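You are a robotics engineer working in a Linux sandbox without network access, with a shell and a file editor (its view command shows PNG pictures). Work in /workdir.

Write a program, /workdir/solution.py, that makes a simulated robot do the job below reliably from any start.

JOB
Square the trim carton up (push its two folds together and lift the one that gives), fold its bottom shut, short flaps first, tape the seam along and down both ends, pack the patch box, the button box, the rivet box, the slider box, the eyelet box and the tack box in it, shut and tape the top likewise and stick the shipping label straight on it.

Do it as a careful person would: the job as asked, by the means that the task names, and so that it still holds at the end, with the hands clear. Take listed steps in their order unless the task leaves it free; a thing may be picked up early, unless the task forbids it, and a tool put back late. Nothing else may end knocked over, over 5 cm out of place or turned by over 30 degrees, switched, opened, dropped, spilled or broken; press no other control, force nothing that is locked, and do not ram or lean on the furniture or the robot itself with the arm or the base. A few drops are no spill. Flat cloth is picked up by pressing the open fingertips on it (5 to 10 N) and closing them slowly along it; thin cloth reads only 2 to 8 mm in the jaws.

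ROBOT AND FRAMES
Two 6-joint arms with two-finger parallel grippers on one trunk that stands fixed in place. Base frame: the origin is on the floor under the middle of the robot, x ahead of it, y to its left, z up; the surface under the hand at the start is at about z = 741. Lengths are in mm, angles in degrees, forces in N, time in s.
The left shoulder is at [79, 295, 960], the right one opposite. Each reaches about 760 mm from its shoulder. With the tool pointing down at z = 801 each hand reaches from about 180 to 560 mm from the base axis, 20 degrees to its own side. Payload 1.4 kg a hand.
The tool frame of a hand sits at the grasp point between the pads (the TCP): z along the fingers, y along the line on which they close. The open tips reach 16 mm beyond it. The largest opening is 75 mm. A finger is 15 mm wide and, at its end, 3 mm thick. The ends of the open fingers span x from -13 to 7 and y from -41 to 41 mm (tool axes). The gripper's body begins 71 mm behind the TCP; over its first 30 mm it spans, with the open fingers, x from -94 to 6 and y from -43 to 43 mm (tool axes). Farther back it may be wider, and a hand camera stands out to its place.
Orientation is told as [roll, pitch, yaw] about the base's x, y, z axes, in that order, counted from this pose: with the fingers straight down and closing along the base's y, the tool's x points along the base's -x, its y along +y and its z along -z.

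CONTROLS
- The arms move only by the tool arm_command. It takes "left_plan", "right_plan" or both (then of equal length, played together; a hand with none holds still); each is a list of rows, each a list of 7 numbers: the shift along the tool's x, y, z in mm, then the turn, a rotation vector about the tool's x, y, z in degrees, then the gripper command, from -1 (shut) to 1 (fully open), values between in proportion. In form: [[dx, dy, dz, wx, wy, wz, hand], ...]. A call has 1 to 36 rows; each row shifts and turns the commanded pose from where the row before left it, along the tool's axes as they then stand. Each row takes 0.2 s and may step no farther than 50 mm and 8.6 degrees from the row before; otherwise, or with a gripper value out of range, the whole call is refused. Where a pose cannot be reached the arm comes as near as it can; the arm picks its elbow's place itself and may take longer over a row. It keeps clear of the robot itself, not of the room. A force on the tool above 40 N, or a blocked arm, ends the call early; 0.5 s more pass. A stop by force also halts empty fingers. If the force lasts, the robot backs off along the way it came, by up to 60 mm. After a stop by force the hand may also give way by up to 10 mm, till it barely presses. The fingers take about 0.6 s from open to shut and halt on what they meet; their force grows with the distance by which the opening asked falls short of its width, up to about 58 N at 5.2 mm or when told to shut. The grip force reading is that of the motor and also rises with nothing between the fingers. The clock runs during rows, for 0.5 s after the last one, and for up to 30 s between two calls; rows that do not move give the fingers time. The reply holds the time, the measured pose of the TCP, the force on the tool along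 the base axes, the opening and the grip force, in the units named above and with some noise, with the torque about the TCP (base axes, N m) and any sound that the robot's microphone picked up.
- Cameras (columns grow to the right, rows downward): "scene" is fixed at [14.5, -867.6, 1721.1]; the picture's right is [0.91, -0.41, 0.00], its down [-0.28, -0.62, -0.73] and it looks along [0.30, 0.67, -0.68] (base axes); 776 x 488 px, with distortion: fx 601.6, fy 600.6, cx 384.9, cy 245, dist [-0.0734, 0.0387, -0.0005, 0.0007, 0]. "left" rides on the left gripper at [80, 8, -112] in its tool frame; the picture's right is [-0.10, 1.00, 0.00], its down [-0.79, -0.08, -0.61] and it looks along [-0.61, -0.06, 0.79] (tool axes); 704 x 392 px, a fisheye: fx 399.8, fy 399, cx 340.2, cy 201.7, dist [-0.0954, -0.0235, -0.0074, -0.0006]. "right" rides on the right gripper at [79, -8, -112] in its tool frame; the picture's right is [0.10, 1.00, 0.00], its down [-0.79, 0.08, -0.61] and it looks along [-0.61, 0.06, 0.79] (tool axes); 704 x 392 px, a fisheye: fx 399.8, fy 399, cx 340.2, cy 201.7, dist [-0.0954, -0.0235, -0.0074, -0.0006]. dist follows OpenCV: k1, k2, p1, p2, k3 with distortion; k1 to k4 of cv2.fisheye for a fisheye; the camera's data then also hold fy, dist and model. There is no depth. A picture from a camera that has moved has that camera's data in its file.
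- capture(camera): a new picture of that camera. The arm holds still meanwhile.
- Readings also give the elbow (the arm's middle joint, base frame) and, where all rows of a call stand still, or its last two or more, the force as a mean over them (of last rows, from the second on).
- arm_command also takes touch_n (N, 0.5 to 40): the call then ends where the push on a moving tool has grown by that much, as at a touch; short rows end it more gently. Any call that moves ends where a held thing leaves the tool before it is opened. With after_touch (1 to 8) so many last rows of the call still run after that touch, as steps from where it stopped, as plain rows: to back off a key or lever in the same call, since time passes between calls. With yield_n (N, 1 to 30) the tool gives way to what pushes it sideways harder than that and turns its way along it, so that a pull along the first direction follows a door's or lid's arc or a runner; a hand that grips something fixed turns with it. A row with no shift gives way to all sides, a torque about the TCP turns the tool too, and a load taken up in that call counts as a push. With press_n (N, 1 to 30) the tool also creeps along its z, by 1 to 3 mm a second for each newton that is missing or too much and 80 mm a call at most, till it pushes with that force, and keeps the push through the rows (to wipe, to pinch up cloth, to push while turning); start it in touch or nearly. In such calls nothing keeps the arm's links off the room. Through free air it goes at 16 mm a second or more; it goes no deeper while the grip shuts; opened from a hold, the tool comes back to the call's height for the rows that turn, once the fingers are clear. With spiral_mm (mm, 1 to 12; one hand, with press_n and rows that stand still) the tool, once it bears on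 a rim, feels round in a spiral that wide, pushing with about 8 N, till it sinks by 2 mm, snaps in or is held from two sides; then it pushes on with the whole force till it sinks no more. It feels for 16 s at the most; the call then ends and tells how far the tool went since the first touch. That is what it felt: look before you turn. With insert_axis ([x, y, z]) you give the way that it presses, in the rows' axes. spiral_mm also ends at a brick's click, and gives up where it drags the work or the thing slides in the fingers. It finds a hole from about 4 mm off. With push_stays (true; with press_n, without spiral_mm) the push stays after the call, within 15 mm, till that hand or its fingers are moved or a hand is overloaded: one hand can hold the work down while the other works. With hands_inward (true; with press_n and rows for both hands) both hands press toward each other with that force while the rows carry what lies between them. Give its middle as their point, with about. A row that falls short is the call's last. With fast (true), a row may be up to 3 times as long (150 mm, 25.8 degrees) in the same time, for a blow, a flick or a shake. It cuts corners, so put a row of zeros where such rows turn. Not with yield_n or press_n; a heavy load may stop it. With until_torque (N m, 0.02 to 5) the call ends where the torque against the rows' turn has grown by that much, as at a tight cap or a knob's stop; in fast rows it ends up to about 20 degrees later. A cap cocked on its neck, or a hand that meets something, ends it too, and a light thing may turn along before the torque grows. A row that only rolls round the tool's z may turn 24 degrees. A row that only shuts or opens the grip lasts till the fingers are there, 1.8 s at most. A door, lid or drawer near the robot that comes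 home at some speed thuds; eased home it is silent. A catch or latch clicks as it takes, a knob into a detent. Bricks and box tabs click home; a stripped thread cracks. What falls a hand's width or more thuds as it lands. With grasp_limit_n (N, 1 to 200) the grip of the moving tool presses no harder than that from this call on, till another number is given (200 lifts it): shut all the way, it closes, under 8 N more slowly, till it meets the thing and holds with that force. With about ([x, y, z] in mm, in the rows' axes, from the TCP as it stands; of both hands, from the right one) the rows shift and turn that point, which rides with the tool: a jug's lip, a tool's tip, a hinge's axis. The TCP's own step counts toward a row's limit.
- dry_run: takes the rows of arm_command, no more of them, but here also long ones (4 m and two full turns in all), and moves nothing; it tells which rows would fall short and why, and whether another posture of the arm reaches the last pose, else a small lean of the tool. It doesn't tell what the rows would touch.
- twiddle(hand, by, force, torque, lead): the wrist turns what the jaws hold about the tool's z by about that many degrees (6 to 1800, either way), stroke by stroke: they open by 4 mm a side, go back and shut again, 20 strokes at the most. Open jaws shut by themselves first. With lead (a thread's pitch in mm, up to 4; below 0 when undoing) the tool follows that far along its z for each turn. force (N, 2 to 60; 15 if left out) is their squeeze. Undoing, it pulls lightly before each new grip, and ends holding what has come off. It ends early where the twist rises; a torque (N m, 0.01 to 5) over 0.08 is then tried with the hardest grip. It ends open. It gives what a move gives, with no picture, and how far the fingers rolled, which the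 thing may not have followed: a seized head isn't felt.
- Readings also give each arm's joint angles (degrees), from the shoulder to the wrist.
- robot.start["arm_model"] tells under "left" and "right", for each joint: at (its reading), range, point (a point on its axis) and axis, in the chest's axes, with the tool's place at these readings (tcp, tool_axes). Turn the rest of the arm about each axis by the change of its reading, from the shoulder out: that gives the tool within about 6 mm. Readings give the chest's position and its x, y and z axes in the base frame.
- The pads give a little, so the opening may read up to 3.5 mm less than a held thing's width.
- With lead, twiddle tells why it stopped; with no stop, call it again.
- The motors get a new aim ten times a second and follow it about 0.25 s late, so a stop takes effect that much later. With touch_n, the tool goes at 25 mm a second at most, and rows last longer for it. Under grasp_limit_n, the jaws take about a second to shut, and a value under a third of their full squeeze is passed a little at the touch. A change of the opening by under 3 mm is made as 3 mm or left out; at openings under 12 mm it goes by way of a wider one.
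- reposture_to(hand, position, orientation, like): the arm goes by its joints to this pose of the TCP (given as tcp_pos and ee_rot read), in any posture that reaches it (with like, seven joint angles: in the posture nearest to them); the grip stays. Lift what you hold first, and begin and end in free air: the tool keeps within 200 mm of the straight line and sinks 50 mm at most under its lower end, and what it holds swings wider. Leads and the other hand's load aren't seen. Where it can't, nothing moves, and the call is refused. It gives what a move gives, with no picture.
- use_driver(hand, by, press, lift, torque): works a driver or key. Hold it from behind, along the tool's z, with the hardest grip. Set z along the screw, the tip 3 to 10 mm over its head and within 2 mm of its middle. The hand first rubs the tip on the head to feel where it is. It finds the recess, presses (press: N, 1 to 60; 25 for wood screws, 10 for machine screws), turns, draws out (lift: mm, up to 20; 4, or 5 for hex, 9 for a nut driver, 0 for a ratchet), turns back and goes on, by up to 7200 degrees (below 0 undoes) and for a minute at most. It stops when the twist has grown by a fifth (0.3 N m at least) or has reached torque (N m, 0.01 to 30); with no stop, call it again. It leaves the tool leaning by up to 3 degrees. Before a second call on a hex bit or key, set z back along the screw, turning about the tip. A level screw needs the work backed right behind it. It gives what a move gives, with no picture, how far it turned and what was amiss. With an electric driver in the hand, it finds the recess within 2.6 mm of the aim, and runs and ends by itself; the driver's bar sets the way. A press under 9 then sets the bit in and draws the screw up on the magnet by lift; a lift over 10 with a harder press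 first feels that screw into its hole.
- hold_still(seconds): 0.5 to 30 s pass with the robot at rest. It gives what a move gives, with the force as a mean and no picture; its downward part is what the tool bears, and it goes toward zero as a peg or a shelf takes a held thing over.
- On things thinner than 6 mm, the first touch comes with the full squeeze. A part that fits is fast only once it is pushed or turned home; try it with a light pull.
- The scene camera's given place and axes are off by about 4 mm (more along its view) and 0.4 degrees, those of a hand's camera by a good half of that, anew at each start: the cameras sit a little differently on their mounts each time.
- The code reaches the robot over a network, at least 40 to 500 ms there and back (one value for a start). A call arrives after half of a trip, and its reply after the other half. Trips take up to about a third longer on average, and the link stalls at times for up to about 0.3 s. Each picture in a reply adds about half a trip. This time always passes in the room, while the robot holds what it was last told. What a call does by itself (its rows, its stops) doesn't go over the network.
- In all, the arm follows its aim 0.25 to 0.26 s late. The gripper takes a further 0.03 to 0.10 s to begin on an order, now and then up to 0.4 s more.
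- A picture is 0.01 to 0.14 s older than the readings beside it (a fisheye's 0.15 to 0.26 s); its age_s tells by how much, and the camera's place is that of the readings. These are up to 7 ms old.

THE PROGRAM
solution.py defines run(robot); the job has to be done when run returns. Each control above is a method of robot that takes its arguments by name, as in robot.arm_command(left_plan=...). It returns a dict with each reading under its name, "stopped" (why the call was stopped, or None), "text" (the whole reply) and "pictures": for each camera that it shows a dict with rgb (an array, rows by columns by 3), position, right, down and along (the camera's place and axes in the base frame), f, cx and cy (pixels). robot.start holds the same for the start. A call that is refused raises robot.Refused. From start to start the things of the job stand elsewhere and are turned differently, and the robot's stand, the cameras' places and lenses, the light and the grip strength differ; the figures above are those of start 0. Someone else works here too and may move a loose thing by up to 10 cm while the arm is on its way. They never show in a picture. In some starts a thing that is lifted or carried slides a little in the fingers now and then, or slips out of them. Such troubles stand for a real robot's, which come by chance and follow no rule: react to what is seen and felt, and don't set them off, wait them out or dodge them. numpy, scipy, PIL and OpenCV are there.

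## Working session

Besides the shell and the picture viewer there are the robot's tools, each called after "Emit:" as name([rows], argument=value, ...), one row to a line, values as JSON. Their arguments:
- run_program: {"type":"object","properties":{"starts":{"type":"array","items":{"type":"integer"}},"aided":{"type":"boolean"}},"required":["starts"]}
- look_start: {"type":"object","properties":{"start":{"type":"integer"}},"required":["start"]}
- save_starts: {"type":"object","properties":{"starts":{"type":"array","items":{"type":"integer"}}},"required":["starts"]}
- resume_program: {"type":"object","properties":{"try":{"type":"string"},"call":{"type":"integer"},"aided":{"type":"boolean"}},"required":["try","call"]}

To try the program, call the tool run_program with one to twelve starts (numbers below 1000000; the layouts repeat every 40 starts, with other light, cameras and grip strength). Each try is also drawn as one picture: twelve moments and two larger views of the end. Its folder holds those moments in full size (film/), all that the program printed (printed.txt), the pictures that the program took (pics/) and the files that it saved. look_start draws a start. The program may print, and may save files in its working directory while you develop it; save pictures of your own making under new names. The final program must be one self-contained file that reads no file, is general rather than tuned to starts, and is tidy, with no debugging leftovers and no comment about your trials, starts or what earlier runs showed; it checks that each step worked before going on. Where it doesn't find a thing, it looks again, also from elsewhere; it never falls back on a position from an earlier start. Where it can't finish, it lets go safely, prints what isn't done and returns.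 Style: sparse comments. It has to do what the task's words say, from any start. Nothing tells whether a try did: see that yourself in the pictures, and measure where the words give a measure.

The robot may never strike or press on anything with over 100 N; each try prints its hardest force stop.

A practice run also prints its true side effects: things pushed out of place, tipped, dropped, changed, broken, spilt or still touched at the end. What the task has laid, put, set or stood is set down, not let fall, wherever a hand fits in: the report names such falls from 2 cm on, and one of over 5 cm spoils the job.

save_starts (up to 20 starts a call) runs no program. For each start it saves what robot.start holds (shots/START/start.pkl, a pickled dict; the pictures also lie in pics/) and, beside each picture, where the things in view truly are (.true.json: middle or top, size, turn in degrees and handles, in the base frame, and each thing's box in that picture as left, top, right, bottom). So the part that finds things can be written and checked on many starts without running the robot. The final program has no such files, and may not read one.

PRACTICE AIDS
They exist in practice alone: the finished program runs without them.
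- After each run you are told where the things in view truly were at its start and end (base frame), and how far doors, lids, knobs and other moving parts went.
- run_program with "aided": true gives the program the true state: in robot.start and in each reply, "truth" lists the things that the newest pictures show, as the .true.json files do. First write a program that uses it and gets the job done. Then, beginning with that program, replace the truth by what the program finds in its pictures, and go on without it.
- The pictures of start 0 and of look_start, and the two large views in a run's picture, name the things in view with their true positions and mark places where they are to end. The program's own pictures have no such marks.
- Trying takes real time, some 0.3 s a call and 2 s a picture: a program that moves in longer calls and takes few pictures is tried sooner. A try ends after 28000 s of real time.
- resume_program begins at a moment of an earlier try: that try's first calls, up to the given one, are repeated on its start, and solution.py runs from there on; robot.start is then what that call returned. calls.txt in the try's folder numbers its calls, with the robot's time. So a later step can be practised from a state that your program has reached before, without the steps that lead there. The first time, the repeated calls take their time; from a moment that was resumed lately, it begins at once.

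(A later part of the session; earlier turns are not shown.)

View /workdir/tmp/m.png

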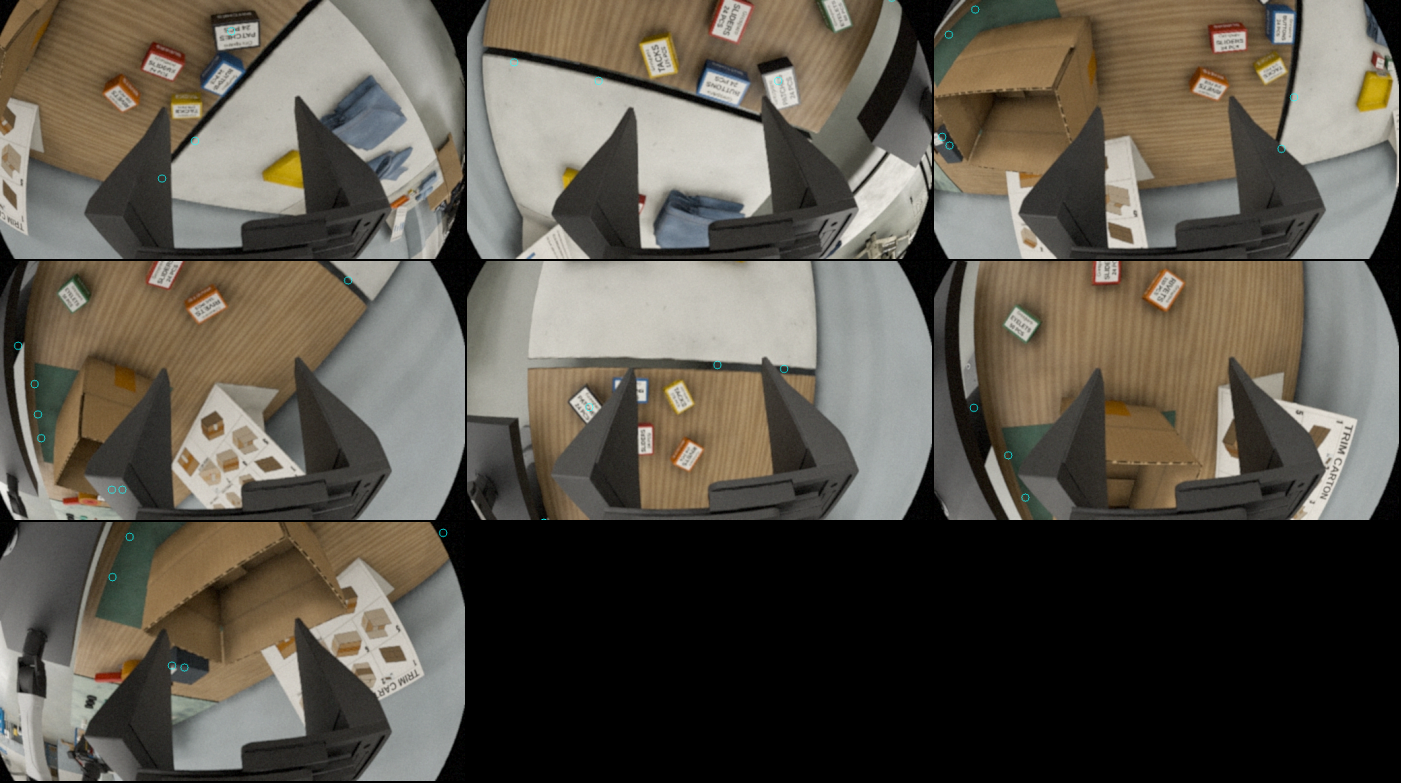

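```bash
cd /workdir/tmp && ls ../runs/*/see_*_search.pkl | wc -l; sed -n 459,475p ../src/d_see.py; cat > b3.py <<'E'
from st import *
import time
part=int(sys.argv[1])
fs=sorted(glob.glob('/workdir/runs/09[0-9]_*/see_*_search.pkl')+glob.glob('/workdir/runs/088_*/see_*_search.pkl'))
for f in fs[part::2]:
    k,vs,args=load(f); nm=args[0]
    if nm not in BOXES: continue
    run=f.split('/')[-2]; n=int(f.split('see_')[1][:3])
    try: job=jobat(run,n)
    except Exception as e: print(run,e); continue
    room=job.arms.room
    others = room["leaflet"] + room["feeder"] + [(centre, R, half + 35) for centre, R, half in room["gun"]]
    if job.carton and job.carton.end[2]>.5: others+=[job.carton.body(), *job.carton.panels()]
    T=seen(vs)
    for nm in dict.fromkeys([nm,'patch box']):
        t=T.get(nm)
        if not t or distance([V(*t['centre'])],others)<5: continue
        t0=time.time()
        spots=[s for s in blobs(vs, BOX_PAINT[nm], TABLE + 16, 55, job.table, 14, 30) if distance([s],others)>8]
        out=[]
        for i,spot in enumerate(spots):
            near=showing(vs,spot,others)[:6]
            if near:
                shape=box_about(nm,True,near,spot).settled(near,(1,.5))[1]; e,p,s=shape.support(near)
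                ok=norm((shape.centre-t['centre'])[:2])<15
                out.append(((e+.3*p)*min(s/2+.3,1),'%s%d %s:%s%s'%('*' if ok else '',i,I(shape.centre[:2]),I(V(e,p,s)*100),'' if job.table.under(shape.centre,-8) else ' off')))
        out.sort(reverse=True)
        print(name(f),nm[:5],len(spots),'%.0fs'%(time.time()-t0),' | '.join('%d %s'%(100*a,b) for a,b in out[:3]),flush=True)
E
export OMP_NUM_THREADS=1; (timeout 550 python3 b3.py 0 > b3a.txt 2>&1 &) ; timeout 550 python3 b3.py 1 > b3b.txt 2>&1; sleep 10; cat b3a.txt b3b.txt
```

```text
181

    def holds(self, points, margin=8):
        return bool(self.under(points, -margin).all())
088:1:083 tack  1 2s 43 *0 580,-6:32,38,211
088:1:083 patch 8 4s 33 *1 454,436:31,22,118 | 7 7 162,-55:15,1,33 off | -1 2 520,602:-2,1,150 off
088:15:090 butto 1 2s 30 *0 284,271:41,45,50
088:15:090 patch 10 7s 47 *0 406,68:38,29,303 | 3 3 223,-58:6,-2,71 | 2 2 410,445:3,0,148 off
088:2:411 rivet 0 1s 
088:4:379 patch 5 4s 6 2 713,405:6,47,7 | 5 1 512,454:1,14,194 off | 1 0 438,454:-2,13,128 off
088:5:324 patch 10 6s 39 *2 606,425:35,45,99 | 17 1 687,-284:11,64,55 | 12 0 470,176:-3,52,148
090:10:057 eyele 1 2s 33 *0 395,195:26,24,174
090:10:057 patch 9 7s 27 *7 309,312:30,12,103 | 15 8 181,176:7,43,96 off | 4 5 237,551:5,1,112 off
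090:12:161 tack  1 2s 32 *0 612,74:26,25,197
090:12:161 patch 10 6s 32 *8 310,395:21,36,153 | 15 6 187,174:7,43,101 off | 2 9 238,498:1,6,109 off
090:18:402 rivet 1 2s 39 *0 424,379:25,48,230
090:2:402 patch 11 11s 46 *5 540,472:32,48,182 | 10 1 585,-289:4,23,126 | 9 6 484,-49:0,65,36
090:8:051 butto 1 1s 26 *0 231,138:24,25,111
090:8:051 patch 12 6s 40 *2 534,181:34,23,223 | 36 1 153,179:20,79,107 off | 30 8 228,139:21,49,110
090:8:107 butto 1 2s 25 *0 231,138:23,23,107
090:8:107 patch 12 7s 40 *2 536,180:35,19,221 | 33 10 155,289:22,40,138 off | 32 1 154,184:15,84,102 off
090:8:159 butto 1 2s 25 *0 231,139:23,23,109
090:8:159 patch 12 6s 39 *2 534,182:33,24,223 | 34 1 152,186:16,82,107 off | 4 11 203,550:4,2,104 off
090:9:061 eyele 1 2s 32 *0 231,174:32,12,123
090:9:061 patch 11 6s 44 *4 494,458:30,46,218 | 31 9 147,165:18,82,88 off | 20 0 211,28:23,45,52
090:9:141 rivet 1 2s 39 *0 377,240:25,50,148
090:9:141 patch 11 6s 43 *4 493,458:30,46,217 | 31 8 148,167:20,79,87 off | 24 6 146,96:18,47,93 off
092:22:060 butto 1 7s 31 *0 215,426:29,10,368
092:22:060 patch 11 16s 46 *0 505,376:33,44,327 | 24 2 214,426:24,1,359 | 7 10 146,-247:10,-9,247 off
092:22:120 butto 1 7s 31 *0 216,426:28,11,362
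092:22:120 patch 11 16s 47 *0 506,376:34,44,317 | 25 1 215,425:24,3,357 | 9 8 150,-236:11,-5,258 off
092:22:180 butto 1 7s 32 *0 215,427:29,11,362
092:22:180 patch 11 16s 48 *0 505,376:34,47,315 | 26 2 214,424:25,4,354 | 11 6 147,-242:10,4,297 off
092:22:240 butto 1 7s 30 *0 214,427:28,10,360
092:22:240 patch 11 15s 48 *0 506,378:34,48,318 | 24 2 214,427:24,4,354 | 1 1 177,129:0,7,326 off
092:22:300 butto 1 7s 30 *0 214,428:28,10,359
092:22:300 patch 11 15s 48 *0 506,377:35,46,316 | 25 2 214,426:24,5,353 | 3 1 204,118:2,6,274
092:22:360 butto 1 7s 31 *0 214,426:28,9,357
092:22:360 patch 11 16s 49 *0 504,377:35,48,317 | 24 2 213,426:24,1,351 | 1 10 270,-706:3,-5,233 off
092:22:420 butto 1 8s 32 *0 214,426:29,13,359
092:22:420 patch 11 16s 46 *0 506,376:33,44,313 | 26 1 214,425:25,6,350 | 5 2 176,153:3,7,267 off
092:29:117 eyele 1 2s 40 *0 495,122:30,37,178
092:29:117 patch 9 6s 44 *0 633,220:38,21,260 | 18 8 348,358:16,10,152 | 15 6 180,177:7,44,91 off
094:20:531 slide 1 2s 35 *0 732,255:28,25,305
094:20:564 slide 1 2s 35 *0 732,255:28,25,296
094:20:597 slide 1 2s 34 *0 732,255:28,22,302
094:20:630 slide 1 2s 34 *0 732,254:28,23,302
094:20:663 slide 1 2s 35 *0 732,254:28,22,303
094:21:140 eyele 1 1s 19 *0 686,-53:27,21,57
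094:21:140 patch 10 6s 45 *1 700,343:35,35,217 | 4 8 284,552:5,3,114 off | 0 6 468,550:-2,6,170 off
094:21:205 eyele 3 5s 24 *0 668,-53:21,11,230 | -5 1 695,-38:4,-35,216 | -9 2 683,-76:4,-45,215
094:21:205 patch 12 10s 46 *0 699,343:36,36,276 | -1 6 442,551:-3,3,189 off | -5 2 885,557:-1,-14,244 off
094:26:119 tack  1 1s 34 *0 490,13:24,39,130
094:26:119 patch 11 6s 54 *5 368,300:36,61,186 | 34 4 150,180:19,78,104 off | 33 7 152,287:23,36,142 off
094:43:457 eyele 1 2s 36 *0 392,326:27,32,228
096:21:189 eyele 1 1s 25 *0 671,16:23,12,134
096:21:189 patch 9 6s 44 *1 700,343:34,33,221 | 5 7 282,552:6,-2,114 off | 3 4 879,561:2,5,131 off
096:21:241 eyele 1 1s 26 *0 669,14:23,14,131
096:21:241 patch 11 8s 45 *1 699,344:34,38,217 | 6 9 282,552:7,1,114 off | -1 5 464,550:-3,5,172 off
096:48:377 patch 11 8s 33 1 152,181:18,72,110 off | 33 *3 306,448:30,49,90 | 30 7 154,287:19,39,135 off
088:15:081 butto 0 1s 
088:15:081 patch 6 3s 47 *0 407,68:38,32,175 | 5 3 695,404:6,33,7 | 3 4 223,-58:6,-2,71
088:2:371 butto 1 1s 39 *0 374,522:24,77,111
088:2:420 rivet 1 2s 
088:4:388 patch 6 5s 16 4 613,-915:39,-2,23 off | 5 2 483,-84:2,19,79 | 1 0 438,454:-2,13,128 off
088:7:424 slide 1 2s 49 *0 541,229:31,63,197
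090:12:070 slide 1 2s 58 *0 478,306:36,75,221
090:12:070 patch 10 6s 41 *1 541,221:34,24,253 | 15 8 189,174:7,41,99 off | 4 9 238,498:3,8,109 off
090:14:475 tack  1 2s 33 *0 430,379:23,33,236
090:2:387 patch 12 8s 46 *5 540,472:32,48,182 | 16 0 685,-374:21,-5,107 | -3 7 247,-106:6,-33,147 off
090:8:079 butto 1 2s 26 *0 231,138:24,25,110
090:8:079 patch 13 7s 41 *2 534,181:34,25,221 | 34 1 152,185:16,84,105 off | 4 10 202,551:5,3,104 off
090:8:133 butto 1 2s 24 *0 231,138:22,25,107
090:8:133 patch 12 7s 41 *2 534,181:34,25,221 | 33 1 152,182:15,83,107 off | 28 10 227,139:20,50,107
090:8:187 butto 1 2s 26 *0 232,139:23,25,110
090:8:187 patch 12 6s 39 *2 534,182:32,25,218 | 34 1 152,185:17,85,104 off | 32 10 155,285:22,38,134 off
090:9:092 eyele 1 2s 42 *0 398,333:27,53,205
090:9:092 patch 11 6s 44 *4 494,458:30,48,216 | 31 10 147,166:17,84,87 off | 29 7 148,172:17,78,87 off
092:20:045 butto 1 6s 37 *0 332,286:28,32,340
092:20:045 patch 10 13s 38 *0 594,404:31,26,312 | -2 8 296,648:3,-21,267 off | -3 1 405,-694:2,-20,225 off
092:22:045 butto 1 6s 27 *0 216,426:25,7,365
092:22:045 patch 13 14s 46 *0 505,376:33,44,327 | 20 3 217,426:20,2,356 | 2 7 330,-698:8,-17,231 off
092:22:105 butto 1 6s 27 *0 216,428:25,9,320
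092:22:105 patch 13 17s 47 *0 506,376:34,44,316 | 23 2 215,425:22,6,345 | 19 9 145,165:5,49,271 off
092:22:165 butto 1 6s 29 *0 215,427:26,12,327
092:22:165 patch 13 17s 48 *0 505,376:34,47,315 | 23 3 215,424:23,4,320 | 20 10 148,166:6,49,271 off
092:22:225 butto 1 6s 27 *0 216,426:25,9,322
092:22:225 patch 13 17s 48 *0 506,378:34,48,318 | 22 3 214,426:21,5,344 | 17 7 144,166:2,50,270 off
092:22:285 butto 1 6s 26 *0 216,427:25,7,315
092:22:285 patch 13 15s 48 *0 506,377:35,46,316 | 23 3 214,426:21,6,339 | 21 12 145,161:4,57,265 off
092:22:345 butto 1 7s 27 *0 214,426:25,8,314
092:22:345 patch 13 15s 49 *0 504,377:35,48,317 | 22 2 213,425:22,3,343 | 17 12 144,150:3,49,271 off
092:22:405 butto 1 6s 28 *0 215,426:26,10,344
092:22:405 patch 13 16s 46 *0 506,376:33,44,313 | 24 2 215,426:22,7,340 | 21 11 148,152:7,48,271 off
092:27:085 butto 1 2s 42 *0 514,240:28,50,217
092:27:085 patch 10 5s 31 *1 626,5:28,34,105 | 15 8 184,170:7,43,93 off | 2 9 255,504:1,5,103 off
092:29:221 eyele 1 2s 40 *0 399,189:30,34,170
092:29:221 patch 8 6s 45 *0 633,220:39,23,260 | 19 7 348,359:16,11,151 | 15 6 180,178:7,42,97 off
094:20:546 slide 1 4s 35 *0 732,255:28,25,305
094:20:579 slide 1 4s 35 *0 732,255:28,25,296
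094:20:612 slide 1 3s 34 *0 732,255:28,22,302
094:20:645 slide 1 3s 34 *0 732,254:28,23,302
094:20:678 slide 1 4s 32 *0 731,253:27,19,336
094:21:190 eyele 1 1s 15 0 680,-90:14,66,29
094:21:190 patch 10 6s 46 *1 699,343:34,41,214 | 6 7 284,551:7,3,114 off | 4 9 656,-58:24,-43,26
094:21:553 butto 2 2s 56 *0 492,403:35,72,145 | 39 *1 493,402:30,56,108
094:29:072 rivet 1 2s 38 *0 472,207:29,31,211
094:29:072 patch 8 5s 45 *0 634,219:40,19,260 | 15 6 180,178:7,43,96 off | 11 7 368,378:11,-1,176
094:55:087 patch 10 7s 53 *0 423,117:40,44,146 | 8 8 220,-142:10,4,99 | 7 1 205,-216:9,4,93
096:21:215 eyele 1 1s 25 *0 670,16:23,11,134
096:21:215 patch 10 6s 44 *1 700,343:34,35,221 | 11 9 214,177:7,24,100 off | 5 7 283,551:5,3,114 off
096:21:267 eyele 1 1s 24 *0 670,14:21,11,136
096:21:267 patch 9 6s 44 *1 701,342:34,33,220 | 5 7 282,552:6,0,114 off | -1 5 452,539:-1,-3,182 off
096:51:434 eyele 1 1s 36 *0 338,284:34,46,93
096:66:123 tack  1 2s 33 *0 524,-108:25,28,137
096:66:123 patch 11 7s 43 *3 487,300:35,29,225 | 35 6 149,180:20,80,100 off | 5 10 203,548:7,0,102 off
```

```bash
cd /workdir/tmp && python3 - <<'E'
from ed import *
sub('src/d_see.py','''def search(views, spots, fit, screens=()):
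    """The best of the shapes that a function fits about some spots; or None."""''','''def search(views, spots, fit, screens=(), possible=bool):
    """The best of the shapes that a function fits about some spots; or None."""''')
sub('src/d_see.py','''            fits.append(((edges + 0.3 * paint) * min(share / 2 + 0.3, 1), (shape, near)))
''','''            if possible(shape):
                fits.append(((edges + 0.3 * paint) * min(share / 2 + 0.3, 1), (shape, near)))
''')
between('src/d_see.py','def find_box','def in_carton','''def find_box(views, name, table, others, boxes, tipped):
    """A box anywhere on the table but at the blocks of other things and boxes."""
    def possible(shape):
        return table.holds(shape.centre) and all(norm((shape.centre - box[0])[:2]) > 20 for box in boxes)

    spots = [spot for spot in blobs(views, BOX_PAINT[name], TABLE + 16, 55, table, 16, 30) if distance([spot], others) > 8]
    shape = search(views, spots, partial(box_about, name, tipped), others, possible)
    return shape and box_of(name, shape)


''')
sub('src/h_boxes.py','''            return find_box(pictures, name, self.table, others, tipped=not views) or self.lost_over_carton and len(pictures) > len(SEARCH)
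''','''            box = find_box(pictures, name, self.table, others, self.boxes.values(), tipped=not views)
            return box or self.lost_over_carton and len(pictures) > len(SEARCH)
''')
sub('src/f_job.py','''        for name in BOXES:
            self.look_for_box(name, views)''','''        for name in reversed(BOXES):
            self.look_for_box(name, views)''')
sub('src/h_boxes.py','''        raise Failed("the %s cannot be reached" % name)''','''        self.handled = name
        raise Failed("the %s cannot be reached" % name)''')
E
grep -n "find_box" ../stubs.py; cd ..; W=170 ./lg.sh 096 21 "== 0" "== 1" | head -70
```

```text
25:def find_box(views, name, table, others, tipped):
== 0 look the table over: call 30, t=44 (real 196)
#30 shift button box left (1, -1, 0, 0) from [397.  181.7] to [410. 420.]
#33 button box 399,181,757 122 h34 e 0,0,0 0.3 tilt 0 sup 26,96,49
#33 rivet box 511,218,756 70 h30 e 2,2,1 -0.3 tilt 0 sup 22,80,48
#36 button box 399,180,757 122 h34 e -1,1,0 0.3 tilt 0 sup 26,93,50
#39 grasped button box (1, -1, 0, 0) w 44.3
#45 button box 410,420,757 -75 h34 e -2,-3,0 -0.0 tilt 0 sup 25,95,49
#45 shift rivet box left (1, 1, 0, 0) from [510.7 218. ] to [470. 340.]
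#47 rivet box 510,218,756 70 h30 e 2,3,1 -0.5 tilt 0 sup 21,91,50
#47 slider box 598,210,756 116 h30 e 4,2,1 0.3 tilt 0 sup 29,89,43 29,89,43
#51 rivet box 510,218,755 70 h30 e 2,3,0 0.2 tilt 0 sup 23,88,51
#54 grasped rivet box (1, 1, 0, 0) w 41.5
#60 rivet box 471,340,756 -74 h30 e 0,-2,1 0.9 tilt 0 sup 22,91,51
#60 shift slider box left (0, 1, 15, 0) from [598.5 209.5] to [330. 480.]
#61 WARN drift left [-0.   0.7 -2.2  1.5 -0.1 -0. ]
#62 slider box 601,209,754 116 h30 e 3,0,-1 -0.4 tilt 0 sup 30,87,56
#66 slider box 604,210,752 116 h30 e 2,-3,-3 0.3 tilt 0 sup 23,89,46
#69 grasped slider box (0, 1, 15, 0) w 59.2
#75 slider box 330,479,757 164 h30 e 3,1,2 -0.9 tilt 0 sup 23,87,51
#75 flat carton from 425,-135,747 12 room 11,-18 to 400,-110,747 0 room 22,0
#78 drag 0.1 lag [-0.1 -0.2  0. ] [ 0.1 -0.2  0. ]
#79 drag 0.3 lag [-0.1  0.4  0. ] [-0.2  0.3  0. ]
#80 drag 0.6 lag [-0.3  1.7  0. ] [-1.1  1.6  0. ]
#81 drag 0.8 lag [-0.7  2.8  0. ] [-2.1  2.7  0. ]
#82 drag 0.9 lag [-0.8  3.2  0. ] [-2.9  3.1  0. ]
#83 drag 1.0 lag [-0.8  3.2  0. ] [-3.5  3.2  0. ]
#84 drag 1.0 lag [-0.9  3.2  0. ] [-4.1  3.2  0. ]
#88 watch C 402,-116,747 yaw 2 up 0,-100,0 sh 2 e -1,0,-2 -0.1 sh 0 fl 0,0,0,0 sup 37,0,72
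#88 flat carton from 402,-116,747 2 room 22,0 to 400,-110,747 0 room 22,0
#88 nudge left (55, 225) from [688.3 -36.2] to [643.6 -41.1] room 15
#91 eyelet box 695,-34,749 2 h28 e 0,3,-5 1.7 tilt 0 sup 22,72,66
#96 eyelet box 672,-40,749 1 h28 e -1,2,-5 0.7 tilt 0 sup 22,70,66
#96 nudge left (55, 225) from [671.8 -40.3] to [631.3 -20.7] room 16
#98 eyelet box 671,-39,750 1 h28 e -2,3,-4 0.8 tilt 0 sup 25,70,53
#103 eyelet box 672,-38,749 2 h28 e -1,3,-5 1.7 tilt 0 sup 24,67,62
#103 nudge left (55, 225) from [671.7 -38.4] to [631.1 -18.9] room 16
#105 eyelet box 672,-40,749 2 h28 e -1,1,-5 1.7 tilt 0 sup 24,64,59
#110 eyelet box 673,-40,748 1 h28 e 0,1,-6 1.4 tilt 0 sup 27,65,62
#110 nudge left (55, 225) from [672.6 -40.1] to [632.  -20.6] room 16
#112 eyelet box 673,-39,749 2 h28 e 0,2,-5 2.2 tilt 0 sup 25,68,58
#117 eyelet box 673,-38,749 2 h28 e 0,3,-5 1.6 tilt 0 sup 25,65,63
#117 nudge left (55, 225) from [672.6 -38.3] to [632.  -18.9] room 16
#119 eyelet box 670,-34,752 2 h28 e -2,7,-2 1.7 tilt 0 sup 24,74,51
#124 eyelet box 672,-37,749 2 h28 e -1,3,-5 1.8 tilt 0 sup 24,63,63
#124 nudge left (55, 225) from [672.  -37.3] to [631.4 -17.9] room 16
#126 eyelet box 672,-38,749 2 h28 e 0,2,-5 1.7 tilt 0 sup 26,68,56
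#131 eyelet box 672,-39,749 1 h28 e -1,1,-5 1.2 tilt 0 sup 25,66,63
#131 nudge left (55, 225) from [672.1 -38.9] to [631.5 -19.4] room 16
#133 eyelet box 672,-36,750 2 h28 e 0,4,-4 2.0 tilt 0 sup 25,70,54
#138 eyelet box 673,-36,749 2 h28 e 0,3,-5 1.6 tilt 0 sup 24,66,65
#138 nudge left (55, 225) from [672.5 -36.1] to [631.9 -16.8] room 16
#140 eyelet box 671,-37,750 2 h28 e -2,2,-4 1.7 tilt 0 sup 26,72,52
#144 eyelet box 673,-37,749 2 h28 e 0,2,-5 1.8 tilt 0 sup 26,67,63
#144 nudge left (55, 225) from [672.5 -36.8] to [631.9 -17.4] room 16
#146 eyelet box 672,-37,750 1 h28 e -1,2,-4 1.1 tilt 0 sup 25,69,56
#151 eyelet box 672,-36,749 2 h28 e -1,3,-5 1.7 tilt 0 sup 24,69,63
#151 nudge left (55, 240) from [671.9 -36.2] to [646.4   0.9] room 27
#153 eyelet box 673,-38,749 1 h28 e 0,1,-5 0.8 tilt 0 sup 24,79,53
#158 eyelet box 674,-28,749 7 h28 e -1,2,-5 1.5 tilt 0 sup 26,73,67
#158 nudge left (55, 240) from [673.5 -28.1] to [647.5   8.6] room 26
#160 eyelet box 674,-29,749 7 h28 e -1,1,-5 0.5 tilt 0 sup 24,77,51
#165 eyelet box 676,9,754 8 h40 e 0,-1,-6 1.4 tilt 90 sup 31,67,68
#165 shift eyelet box left (0, 1, 50, 30) from [675.9   9.3] to [470. 480.]
#167 eyelet box 677,12,756 7 h40 e 1,2,-4 0.3 tilt 90 sup 28,42,67
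#169 eyelet box NONE sup 6,26,56 6,26,56
#169 TROUBLE the eyelet box is not where it was make_room:2151>clear_work_area:2143>free:2138>shift_one:2125>pick:1990>grasp:1971>see_box:1954
#174 watch C 403,-115,747 yaw 2 up 0,-100,0 sh 2 e 0,1,-2 -0.0 sh 0 fl 0,0,0,0 sup 38,0,72
#189 search eyelet box
#189 eyelet box found 671,16,761 9 h40 e -4,7,1 2.3 tilt 90 sup 23,12,134
#189 shift eyelet box left (0, 1, 50, 30) from [671.2  15.8] to [470. 480.]
```

```bash
cd /workdir && sed -i 's/^def find_box(views, name, table, others, tipped):/def find_box(views, name, table, others, boxes, tipped):/' stubs.py && cd tmp && cat > n1.py <<'E'
from st import *
run=sys.argv[1]
for n in range(int(sys.argv[2]),int(sys.argv[3])+1):
    job=jobat(run,n); a=job.arms; s=sys.argv[4]; b=job.boxes[job.handled] if job.handled in job.boxes else None
    p,R=a.cmd[s]; P,r=a.spheres(s,a.q(s)); k=(P[:30,2]-r[:30]).argmin()
    print(n,'tip',I(a.point(s,TIP)),'cmd',I(p+R@TIP),'F',np.round(a.force(s,TIP),1),'q',I(a.q(s)),'z',I(R[:,2]*100),'y',I(R[:,1]*100), b and I(b[0]))
E
python3 n1.py 096_start21 91 102 left; python3 n1.py 096_start21 153 164 left;  W=170 ../lg.sh 096 21 "#189 shift" "== 1" | head -40
```

```text
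91 tip 650,-1,836 cmd 653,-1,833 F [ 3.8 -2.  -2.6] q 26,53,84,-11,75,-101 z 58,-58,-57 y 41,-41,82 688,-36,755
92 tip 695,-32,795 cmd 694,-36,788 F [ 4.7 -2.7 -3.6] q 27,70,60,-4,76,-101 z 58,-58,-58 y 41,-41,81 695,-34,755
93 tip 695,-37,793 cmd 693,-38,785 F [ 2.8 -1.6 -2.4] q 28,71,58,-3,76,-100 z 57,-57,-59 y 42,-41,81 695,-34,755
94 tip 658,-34,765 cmd 607,-26,695 F [-8.8  3.2 -0.9] q 29,67,75,-18,78,-99 z 44,-53,-72 y 55,-47,69 695,-34,755
95 tip 611,-7,817 cmd 615,-5,827 F [-3.7  2.2  3.2] q 29,50,95,-17,77,-99 z 58,-58,-57 y 41,-41,82 695,-34,755
96 tip 611,-7,817 cmd 615,-5,827 F [-3.7  2.2  3.2] q 29,50,95,-17,77,-99 z 58,-58,-57 y 41,-41,82 695,-34,755
97 tip 638,-9,845 cmd 637,-5,833 F [ 4.  -2.2 -3.1] q 28,50,88,-13,76,-100 z 58,-58,-57 y 41,-41,82 672,-40,755
98 tip 638,-9,845 cmd 637,-6,834 F [ 3.7 -2.  -2.9] q 28,50,88,-13,76,-100 z 58,-58,-57 y 40,-41,82 672,-40,755
99 tip 670,-35,789 cmd 669,-38,782 F [ 3.5 -2.  -2.8] q 29,66,70,-9,77,-99 z 57,-57,-59 y 42,-41,81 671,-39,755
100 tip 672,-40,793 cmd 670,-41,787 F [ 1.8 -1.  -1.6] q 29,66,68,-8,77,-99 z 57,-57,-59 y 42,-41,81 671,-39,755
101 tip 621,-12,739 cmd 590,2,697 F [-6.   3.3  0.2] q 29,63,87,-21,77,-99 z 46,-51,-73 y 56,-47,68 671,-39,755
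102 tip 593,14,819 cmd 596,16,828 F [-3.1  1.9  2.9] q 28,45,103,-21,76,-100 z 58,-58,-57 y 41,-41,82 671,-39,755
153 tip 633,-9,841 cmd 629,-12,834 F [-0.5  0.3 -0.2] q 33,51,88,-14,92,-89 z 71,-41,-57 y 50,-29,82 672,-36,755
154 tip 674,-38,793 cmd 668,-40,785 F [-2.   0.8  0.7] q 33,68,65,-8,92,-88 z 71,-40,-58 y 51,-29,81 673,-38,755
155 tip 673,-38,792 cmd 668,-41,793 F [-4.1  1.5  2.5] q 33,68,65,-8,93,-88 z 71,-40,-58 y 50,-29,82 673,-38,755
156 tip 641,16,739 cmd 612,27,698 F [-4.2  1.4 -0.9] q 30,65,83,-18,92,-89 z 60,-33,-73 y 64,-34,68 673,-38,755
157 tip 609,27,818 cmd 605,23,827 F [-7.   2.2  5. ] q 31,47,100,-21,91,-89 z 71,-41,-57 y 50,-29,82 673,-38,755
158 tip 609,27,818 cmd 605,23,827 F [-7.   2.2  5. ] q 31,47,100,-21,91,-89 z 71,-41,-57 y 50,-29,82 673,-38,755
159 tip 635,1,842 cmd 631,-4,833 F [-0.3  0.1 -0.5] q 32,50,89,-15,91,-89 z 71,-41,-57 y 50,-29,82 674,-28,755
160 tip 635,0,842 cmd 631,-3,834 F [-0.1 -0.  -0.5] q 32,50,89,-15,91,-89 z 71,-41,-57 y 50,-29,82 674,-28,755
161 tip 674,-31,792 cmd 669,-32,784 F [-1.3  0.5  0.1] q 32,67,67,-9,92,-89 z 70,-40,-59 y 51,-29,81 674,-29,755
162 tip 674,-30,791 cmd 672,-28,793 F [-3.   1.2  1.8] q 32,67,67,-9,92,-88 z 71,-41,-58 y 51,-28,82 674,-29,755
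163 tip 639,26,739 cmd 613,36,699 F [-1.5  0.4 -2.8] q 29,64,85,-19,91,-90 z 60,-33,-73 y 64,-34,68 674,-29,755
164 tip 608,37,818 cmd 606,33,827 F [-5.7  1.7  4.1] q 30,46,102,-22,90,-90 z 71,-41,-57 y 50,-29,82 674,-29,755
#189 shift eyelet box left (0, 1, 50, 30) from [671.2  15.8] to [470. 480.]
#191 eyelet box 677,12,755 8 h40 e 1,2,-5 1.3 tilt 90 sup 28,36,68
#195 eyelet box NONE sup 13,16,56 13,16,56
#195 TROUBLE the eyelet box is not where it was make_room:2149>clear_work_area:2143>shift_one:2125>pick:1990>grasp:1971>see_box:1954
#200 watch C 403,-116,747 yaw 2 up 0,-100,0 sh 2 e 0,0,-2 -0.2 sh 0 fl 0,0,0,0 sup 38,0,73
#215 search eyelet box
#215 eyelet box found 670,16,761 11 h40 e -4,7,1 3.9 tilt 90 sup 23,11,134
#215 shift eyelet box left (0, 1, 50, 30) from [670.5  16.3] to [470. 480.]
#217 eyelet box 677,12,756 7 h40 e 1,2,-4 0.4 tilt 90 sup 30,35,68
#221 eyelet box NONE sup 20,10,47 20,10,47
#221 TROUBLE the eyelet box is not where it was make_room:2149>clear_work_area:2143>shift_one:2125>pick:1990>grasp:1971>see_box:1954
#226 watch C 402,-115,747 yaw 2 up 0,-100,0 sh 2 e -1,1,-2 0.1 sh 0 fl 0,0,0,0 sup 38,0,72
#241 search eyelet box
#241 eyelet box found 669,14,761 7 h40 e -7,5,1 0.1 tilt 90 sup 23,14,131
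#241 shift eyelet box left (0, 1, 50, 30) from [668.8  14.5] to [470. 480.]
#243 eyelet box 678,10,755 8 h40 e 2,0,-5 0.6 tilt 90 sup 31,41,68
#247 eyelet box NONE sup 17,12,48 17,12,48
#247 TROUBLE the eyelet box is not where it was make_room:2149>clear_work_area:2143>shift_one:2125>pick:1990>grasp:1971>see_box:1954
#252 watch C 403,-116,747 yaw 2 up 0,-100,0 sh 2 e 0,-1,-2 0.1 sh 0 fl 0,0,0,0 sup 38,0,72
#267 search eyelet box
#267 eyelet box found 670,14,761 11 h40 e -5,5,1 3.6 tilt 90 sup 21,11,136
#267 shift eyelet box left (0, 1, 50, 30) from [670.   14.3] to [470. 480.]
#269 eyelet box 677,11,755 8 h40 e 1,0,-5 0.7 tilt 90 sup 31,39,68
#273 eyelet box 675,13,757 6 h40 e 0,3,-3 -1.0 tilt 90 sup 15,34,60
#276 grasped eyelet box (0, 1, 50, 30) w 60.5
#282 eyelet box 475,479,761 32 h40 e -1,0,1 0.5 tilt 90 sup 26,57,65
#282 flat carton from 403,-116,747 2 room 22,0 to 400,-110,747 0 room 22,0
== 1 make room for the carton: call 282, t=569 (real 545)
```

```bash
cd /workdir/tmp && python3 - <<'E'
from ed import *
sub('src/h_boxes.py','''            goal = box[0] + shift, *box[1:]
            start, end = box_nudge(box, *how), box_nudge(goal, *how)
            arms.reach(s, start[1], 2)
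''','''            goal = box[0] + shift, *box[1:]
            start, end = (box_nudge((centre - unit(shift) * 5, *box[1:]), *how) for centre in (box[0], goal[0]))
            arms.reach(s, start[1], 2)
            arms.reach(s, start[0], step=8)
''')
sub('src/d_see.py','''    return (centre, R if R[:, 0] @ guess[1][:, 0] > 0 else R @ rz(180), half) if sure(shape, [view], 0.1, 0.2, share) or sure(shape, [view], 0.03, 0.6, share) else None
''','''    if sure(shape, [view], 0.1, 0.08 if half[2] > half.min() else 0.2, share) or sure(shape, [view], 0.03, 0.6, share):
        return centre, R if R[:, 0] @ guess[1][:, 0] > 0 else R @ rz(180), half
    return None
''')
E
cd ..; grep -n "def is_tipped" -A3 src/*.py; cat > t3.py <<'E'
def run(robot):
    job = mkjob(robot); play(job, 1, 1)
E
NOMOCK=1 python3 mk.py t3.py 096_start21 88
```

```text
src/b_shapes.py:84:def is_tipped(box):
src/b_shapes.py-85-    return box[2][2] > box[2].min()
src/b_shapes.py-86-
src/b_shapes.py-87-
resume 096_start21 88
```

Emit:
resume_program(try="096_start21", call=88, aided=true)

```text
start 21: the program ran to its end; ended at 404 s after 116 calls; force stops 0; side effects: none; picture: runs/099_start21/film.png
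truly, at the start (base frame, mm): trim carton middle [407.0, -54.0, 743.0], turned -78.0 degrees; patch box middle [707.0, 342.0, 758.0], turned 56.0 degrees; trim carton inside top [363.0, -63.0, 829.0], turned -78.0 degrees; button box middle [399.0, 181.0, 757.0], turned -58.0 degrees; rivet box middle [512.0, 215.0, 755.0], turned -110.0 degrees; slider box middle [602.0, 207.0, 755.0], turned -64.0 degrees; eyelet box middle [695.0, -37.0, 754.0], turned 0.0 degrees; tack box middle [362.0, 320.0, 754.0], turned 60.0 degrees; shipping label middle [588.0, -416.0, 815.0], turned -83.0 degrees; trim carton back bottom flap middle [350.0, -239.0, 753.0], turned to 0.0 degrees (shut 90.0, open 0.0); trim carton back wall middle [442.0, -220.0, 753.0], turned to 178.0 degrees (shut 90.0, open 0.0); red tape gun middle [579.0, -584.0, 769.0], turned -6.0 degrees; trim carton back top flap middle [534.0, -201.0, 753.0], turned to 0.0 degrees (shut 90.0, open 0.0); label feeder middle [649.0, -409.0, 777.0], turned -83.0 degrees
truly, at the end (base frame, mm): trim carton middle [401.0, -30.0, 743.0], turned -88.0 degrees; patch box middle [707.0, 342.0, 758.0], turned 56.0 degrees; trim carton inside top [356.0, -32.0, 829.0], turned -88.0 degrees; button box middle [414.0, 419.0, 757.0], turned 105.0 degrees; rivet box middle [473.0, 341.0, 755.0], turned 105.0 degrees; slider box middle [333.0, 479.0, 755.0], turned -15.0 degrees; eyelet box middle [513.0, 443.0, 754.0], turned -61.0 degrees; tack box middle [362.0, 320.0, 754.0], turned 60.0 degrees; shipping label middle [588.0, -416.0, 815.0], turned -83.0 degrees; barb box middle [558.0, 835.0, 753.0], turned -94.0 degrees; folded small jeans middle [403.0, 878.0, 779.0], turned -179.0 degrees; yellow tray middle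 [670.0, 880.0, 755.0], turned -90.0 degrees
truly, parts that move: trim carton back bottom flap turns from 90 (shut) to 0 (open) degrees: 0 at the start, 0 to 0 on the way, 0 at the end; trim carton back wall turns from 90 (shut) to 0 (open) degrees: 178 at the start, 178 to 178 on the way, 178 at the end; trim carton back top flap turns from 90 (shut) to 0 (open) degrees: 0 at the start, 0 to 0 on the way, 0 at the end; trim carton left bottom flap turns from 90 (shut) to 0 (open) degrees: 0 at the start, 0 to 0 on the way, 0 at the end; trim carton front bottom flap turns from 90 (shut) to 0 (open) degrees: 0 at the start, 0 to 0 on the way, 0 at the end; trim carton left wall turns from 90 (shut) to 0 (open) degrees: 2 at the start, 2 to 2 on the way, 2 at the end; trim carton left top flap turns from 90 (shut) to 0 (open) degrees: 0 at the start, 0 to 0 on the way, 0 at the end; trim carton front top flap turns from 90 (shut) to 0 (open) degrees: 0 at the start, 0 to 0 on the way, 0 at the end
```

```bash
cd /workdir && cat runs/099_start21/log.txt | cut -c1-170 | head -40; cd tmp; python3 n1.py 099_start21 91 97 left
```

```text
#88 flat carton from 400,-110,747 0 room 22,0 to 400,-110,747 0 room 22,0
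#88 nudge left (55, 225) from [688.3 -36.2] to [643.6 -41.1] room 15
#91 eyelet box 694,-35,749 0 h28 e -1,2,-5 0.5 tilt 0 sup 23,72,66
#97 eyelet box 672,-35,748 1 h28 e -1,0,-6 1.3 tilt 0 sup 21,70,66
#97 nudge left (55, 240) from [672.1 -34.8] to [646.6   2.2] room 27
#99 eyelet box 672,-34,749 1 h28 e -1,1,-5 1.1 tilt 0 sup 23,80,55
#104 eyelet box 673,-34,749 6 h28 e -2,1,-5 1.1 tilt 0 sup 28,68,68
#104 nudge left (55, 240) from [672.7 -34.5] to [647.1   2.5] room 27
#106 eyelet box 673,-33,750 6 h28 e -2,2,-4 1.0 tilt 0 sup 24,79,53
#112 eyelet box 673,-31,748 4 h28 e -1,0,-6 1.2 tilt 0 sup 28,67,68
#112 nudge left (55, 240) from [673.3 -31.5] to [647.5   5.4] room 27
#114 eyelet box 673,-31,749 4 h28 e -1,0,-5 0.7 tilt 0 sup 24,83,55
#120 eyelet box 678,1,753 10 h40 e 0,-2,-7 1.6 tilt 90 sup 32,70,68
#120 shift eyelet box left (0, 1, 50, 30) from [677.5   1.3] to [470. 480.]
#122 eyelet box 679,3,754 10 h40 e 2,0,-6 1.9 tilt 90 sup 29,44,67
#126 eyelet box NONE sup 8,26,55 8,26,55
#126 TROUBLE the eyelet box is not where it was make_room:2158>clear_work_area:2150>free:2145>shift_one:2132>pick:1996>grasp:1977>see_box:1960
#131 watch C 402,-115,747 yaw 2 up 0,-100,0 sh 2 fl 0,0,0,0|0,0,0,0 e -1,0,-2 -0.1 sh 0 fl 0,0,0,0 sup 37,0,72
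#146 search eyelet box
#161 search eyelet box sup 22,-9,134 22,-9,134
#161 eyelet box found 674,6,761 14 h40 e -2,3,1 6.1 tilt 90 sup 19,20,240
#161 shift eyelet box left (0, 1, 50, 30) from [674.2   5.5] to [470. 480.]
#164 eyelet box 678,3,755 9 h40 e 1,0,-5 0.9 tilt 90 sup 29,38,68
#168 eyelet box 676,8,748 13 h28 e 0,5,-12 5.0 tilt 90 sup 11,21,57
#168 TROUBLE the eyelet box lies otherwise than planned for make_room:2156>clear_work_area:2150>shift_one:2132>pick:1996>grasp:1984
#173 watch C 403,-115,747 yaw 2 up 0,-100,0 sh 2 fl 0,0,0,0|0,0,0,0 e 0,0,-2 0.1 sh 0 fl 0,0,0,0 sup 38,0,73
#173 flat carton from 403,-115,747 2 room 22,0 to 400,-110,747 0 room 22,0
#173 nudge left (55, 240) from [675.8   7.9] to [647.8  43.2] room 24
#176 eyelet box 677,5,754 9 h40 e 1,2,-6 1.1 tilt 90 sup 30,63,61
#182 eyelet box 671,25,745 22 h28 e 1,-4,-10 0.7 tilt 179 sup 34,93,49
#182 nudge left (55, 240) from [670.6  25.4] to [642.   60.1] room 23
#184 eyelet box 668,26,746 21 h28 e -1,-2,-9 -0.3 tilt 179 sup 37,94,38
#189 eyelet box 638,62,748 20 h28 e 1,-2,-7 -0.5 tilt 180 sup 35,96,41
#189 shift eyelet box left (1, 1, 42, 0) from [637.5  61.8] to [510. 440.]
#191 eyelet box 638,66,748 19 h28 e 3,2,-7 -0.7 tilt 180 sup 42,100,41
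#195 eyelet box 638,67,750 19 h28 e 3,3,-5 -1.0 tilt 180 sup 40,94,39
#198 grasped eyelet box (1, 1, 42, 0) w 39.1
#204 eyelet box 514,439,752 -61 h28 e 4,-1,-2 0.2 tilt 180 sup 51,100,41
== 1 make room for the carton: call 204, t=404 (real 232)
91 tip 649,-2,836 cmd 653,-1,833 F [ 4.3 -2.3 -2.8] q 27,53,84,-10,75,-101 z 58,-58,-57 y 41,-41,82 688,-36,755
92 tip 702,-30,796 cmd 700,-35,787 F [ 5.1 -3.1 -3.8] q 27,71,58,-3,75,-101 z 57,-58,-58 y 41,-40,82 694,-35,755
93 tip 699,-38,792 cmd 697,-40,784 F [ 3.7 -2.1 -2.8] q 27,72,56,-1,75,-100 z 57,-58,-59 y 42,-41,81 694,-35,755
94 tip 699,-38,764 cmd 700,-34,756 F [ 4.8 -2.4 -3.3] q 28,76,55,-5,76,-100 z 58,-57,-58 y 41,-41,81 694,-35,755
95 tip 662,-32,765 cmd 611,-27,695 F [-5.2  1.  -3.2] q 29,67,74,-17,78,-99 z 44,-53,-72 y 55,-47,69 694,-35,755
96 tip 617,-8,818 cmd 620,-5,827 F [-4.   2.4  3.4] q 29,50,93,-16,77,-99 z 58,-58,-57 y 41,-41,82 694,-35,755
97 tip 617,-8,818 cmd 620,-5,827 F [-4.   2.4  3.4] q 29,50,93,-16,77,-99 z 58,-58,-57 y 41,-41,82 694,-35,755
```

```bash
cd /workdir/tmp && cat > n2.py <<'E'
from st import *
for k in range(30):
    T={t['name']:t for c in ('scene','left','right') for t in json.load(open('/workdir/shots/%d/pics/000_%s.true.json'%(k,c)))['things']}
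    out=[]
    for n in BOXES:
        if n in T:
            c=V(*T[n]['centre'][:2]); l,r=norm(c-V(60,300)),norm(c-V(60,-300))
            if l>610 or l<235: out.append('%s %s y%d L%d R%d'%(n[:5],I(c),T[n]['yaw']%180,l,r))
        else: out.append(n[:5]+'?')
    if out: print(k,' | '.join(out))
job=jobat('096_start21',88); a=job.arms; name='eyelet box'; box=box_at(job.boxes[name],(695,-37),0); job.mind_boxes(name)
with a.supposing(OPEN):
    for how in [(1,f,l,t,o) for f in (1,) for l in (42,50,54) for t in (0,15,30) for o in (0,18)]:
        ps=approach(box_grip(box,*how)); qs=[a.kin['right'].rough(*p[:2]) for p in ps]
        print(how,'%.0f'%a.ease('right',ps),[q is not None and (I(q),nearest(a,'right',q,top=1)[0]) for q in qs[:1]])
E
python3 n2.py
```

```text
1 rivet 247,388 y135 L206 R712
3 patch 710,221 y120 L654 R833
5 tack  708,171 y140 L660 R801
6 slide 294,305 y178 L234 R648 | tack  679,185 y3 L629 R786
7 patch 633,15 y56 L639 R653 | eyele 635,-131 y81 L718 R599
8 butto 229,138 y151 L234 R469 | eyele 276,301 y140 L216 R638
9 eyele 248,182 y154 L221 R517
12 eyele 615,-11 y99 L636 R625 | tack  625,65 y41 L611 R672
13 butto 692,176 y89 L644 R791 | rivet 700,280 y68 L640 R863
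14 eyele 572,-55 y136 L623 R567
17 tack  681,181 y162 L632 R785
18 slide 246,385 y68 L204 R709
20 slide 722,297 y6 L662 R891
21 patch 707,342 y56 L648 R911 | eyele 695,-37 y0 L718 R687
22 butto 219,426 y79 L202 R743 | rivet 273,282 y27 L213 R619
24 eyele 625,-3 y176 L641 R638 | tack  638,-121 y151 L715 R605
25 tack  283,299 y125 L223 R639
26 rivet 266,307 y65 L206 R641 | tack  556,-178 y178 L688 R510
27 patch 630,1 y57 L643 R644 | tack  634,-105 y58 L702 R606
(1, 1, 42, 0, 0) -99 [False]
(1, 1, 42, 0, 18) -99 [False]
(1, 1, 42, 15, 0) -99 [False]
(1, 1, 42, 15, 18) -99 [False]
(1, 1, 42, 30, 0) -99 [False]
(1, 1, 42, 30, 18) -99 [False]
(1, 1, 50, 0, 0) -99 [False]
(1, 1, 50, 0, 18) -21 [('27,80,36,17,110,18', (-10, 'carton9-cam@520,-37,774'))]
(1, 1, 50, 15, 0) -21 [('24,84,29,18,97,6', (-10, 'carton8-cam@543,-78,774'))]
(1, 1, 50, 15, 18) -23 [('24,75,47,8,97,6', (-11, 'carton8-cam@526,-82,774'))]
(1, 1, 50, 30, 0) -3 [('21,84,28,18,83,-6', (-1, 'carton8-cam@559,-115,774'))]
(1, 1, 50, 30, 18) -21 [('21,75,47,8,83,-6', (-10, 'carton8-cam@543,-124,774'))]
(1, 1, 54, 0, 0) -42 [('27,84,30,15,111,17', (-20, 'carton9-cam@537,-37,763'))]
(1, 1, 54, 0, 18) -43 [('28,76,47,6,112,17', (-21, 'carton9-cam@519,-37,763'))]
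(1, 1, 54, 15, 0) -41 [('24,78,43,5,97,5', (-20, 'carton8-cam@543,-78,763'))]
(1, 1, 54, 15, 18) -45 [('24,72,56,-2,97,5', (-22, 'carton8-cam@525,-82,763'))]
(1, 1, 54, 30, 0) -24 [('21,78,43,5,83,-5', (-12, 'table0-cam@559,-116,763'))]
(1, 1, 54, 30, 18) -41 [('21,72,56,-2,82,-6', (-20, 'carton8-cam@543,-125,763'))]
```

```bash
cd /workdir && cat runs/095_*/log.txt | grep -v "before\| up \|over" | tr -d "'" | cut -c1-150 | head -30; for s in 22 62 20; do grep -a -A3 "nudge left\|nudge right" runs/096_start$s/log.txt | cut -c1-100; done
```

```text
trial 45 30 7 3 0
#461 slider box 719,299,748 7 h30 e -3,3,-7 1.3 tilt 0 sup 36,83,50
#470 down tip 721,300,770 F [ 0.8 -0.1 -7.9] w 0.0 q -3,67,58,9,88,29 box (722,297,755, -174.0, 0)
#472 end tip 706,299,770 F [-1.1  0.1 -8.5] w 0.0 q -3,64,65,6,88,29 box (722,297,755, -174.0, 0)
trial 58 90 6 3 0
#476 slider box 721,301,745 -174 h30 e -2,-3,-10 0.1 tilt 0 sup 29,74,64
#485 down tip 723,301,765 F [ 1.  -0.2 -6.4] w 0.0 q -5,66,82,-26,85,87 box (722,297,755, -174.0, 0)
#487 end tip 711,300,766 F [-5.8  0.4 -4.6] w 0.0 q -5,64,87,-30,85,88 box (711,296,755, -174.0, 0)
trial 62 90 5 3 33
#491 slider box 703,300,747 -173 h30 e -1,-4,-8 1.0 tilt 0 sup 32,71,63
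#500 down tip 736,297,764 F [-1.4  0.1 -4.1] w 0.0 q -5,69,79,-30,86,88 box (702,295,755, -174.0, 0)
#502 end tip 723,297,765 F [-5.2  0.5 -3.9] w 0.0 q -5,67,84,-34,85,88 box (689,295,755, -174.0, 0)
trial 45 0 6 3 0
#506 slider box 688,294,745 -175 h30 e -9,1,-10 -0.5 tilt 0 sup 26,64,57
#515 down tip 694,294,771 F [ 0.5  0.  -7.3] w 0.0 q 0,60,73,0,90,0 box (680,294,755, -174.0, 0)
#517 end tip 680,294,772 F [-1.7  0.  -7.7] w 0.0 q 0,57,78,-2,90,0 box (680,294,755, -174.0, 0)
#408 nudge left (-28, 0) from [215.5 429.8] to [255.9 410.1] room 13
#410 button box 218,424,759 80 h34 e -2,1,2 0.8 tilt 0 sup 23,90,65
#415 button box 247,397,759 80 h34 e -2,2,2 0.6 tilt 0 sup 21,84,64
#417 button box 246,399,761 79 h34 e -1,3,4 0.0 tilt 0 sup 24,95,49
#394 nudge left (-28, 15) from [214.7 429.5] to [259.6 432.8] room 17
#396 button box 218,423,759 79 h34 e -3,1,2 0.2 tilt 0 sup 23,89,63
#401 button box 256,419,757 79 h34 e -3,1,0 0.0 tilt 0 sup 21,87,63
#403 button box 255,421,759 78 h34 e -1,3,2 -0.6 tilt 0 sup 25,94,49
```

```bash
cd /workdir/tmp; python3 n1.py 099_start21 100 119 left | cut -c1-80 | grep -v ",8[0-9][0-9] cmd"; python3 n1.py 099_start21 177 188 left | cut -c1-80 | grep -v ",8[0-9][0-9] cmd"; sed -n '/^102/p;/^110/p' ../runs/099_start21/calls.txt | cut -c1-300
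```

```text
100 tip 675,-38,793 cmd 672,-41,785 F [ 0.7 -0.3 -0.9] q 33,68,65,-7,92,-88 z 70
101 tip 675,-39,765 cmd 672,-41,755 F [ 1.4 -0.6 -1.3] q 33,72,63,-11,93,-88 z 7
102 tip 648,8,754 cmd 614,27,698 F [-1.8  0.9 -3.7] q 31,64,82,-19,92,-89 z 60,-
107 tip 674,-38,792 cmd 671,-39,783 F [ 1.5 -0.6 -1.4] q 33,68,65,-8,92,-88 z 70
108 tip 676,-36,792 cmd 675,-35,785 F [ 2.2 -0.8 -1.7] q 33,68,65,-8,92,-88 z 71
109 tip 677,-37,764 cmd 676,-36,757 F [ 1.7 -0.6 -1.3] q 33,72,63,-10,92,-88 z 7
110 tip 637,10,738 cmd 615,28,699 F [-0.   0.7 -3.7] q 31,64,83,-19,91,-89 z 60,
115 tip 674,-35,794 cmd 674,-35,787 F [ 1.3 -0.4 -1.4] q 33,67,66,-9,92,-89 z 70
116 tip 676,-36,792 cmd 675,-35,786 F [ 1.3 -0.4 -1.2] q 33,68,65,-7,92,-88 z 70
117 tip 677,-36,765 cmd 675,-35,757 F [ 2.5 -1.  -1.8] q 33,72,64,-10,92,-88 z 7
118 tip 640,18,738 cmd 615,29,698 F [-0.7  0.3 -3.3] q 30,64,83,-18,92,-89 z 60,
179 tip 680,1,777 cmd 678,-3,773 F [ 0.7 -0.4 -0.5] q 29,67,72,-13,89,-91 z 71,-
180 tip 640,54,739 cmd 616,62,710 F [-4.5  1.2  0.4] q 26,61,88,-19,89,-92 z 60,
185 tip 672,23,790 cmd 669,20,784 F [ 0.3 -0.2 -0.6] q 27,61,80,-16,88,-92 z 70,
186 tip 672,20,765 cmd 669,19,756 F [ 2.1 -0.7 -1.7] q 28,65,79,-19,88,-91 z 71,
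187 tip 645,49,766 cmd 605,82,698 F [-2.7  2.2 -4.4] q 26,59,94,-29,86,-93 z 60,
102 201.7 s arm_command
110 217.4 s arm_command
```

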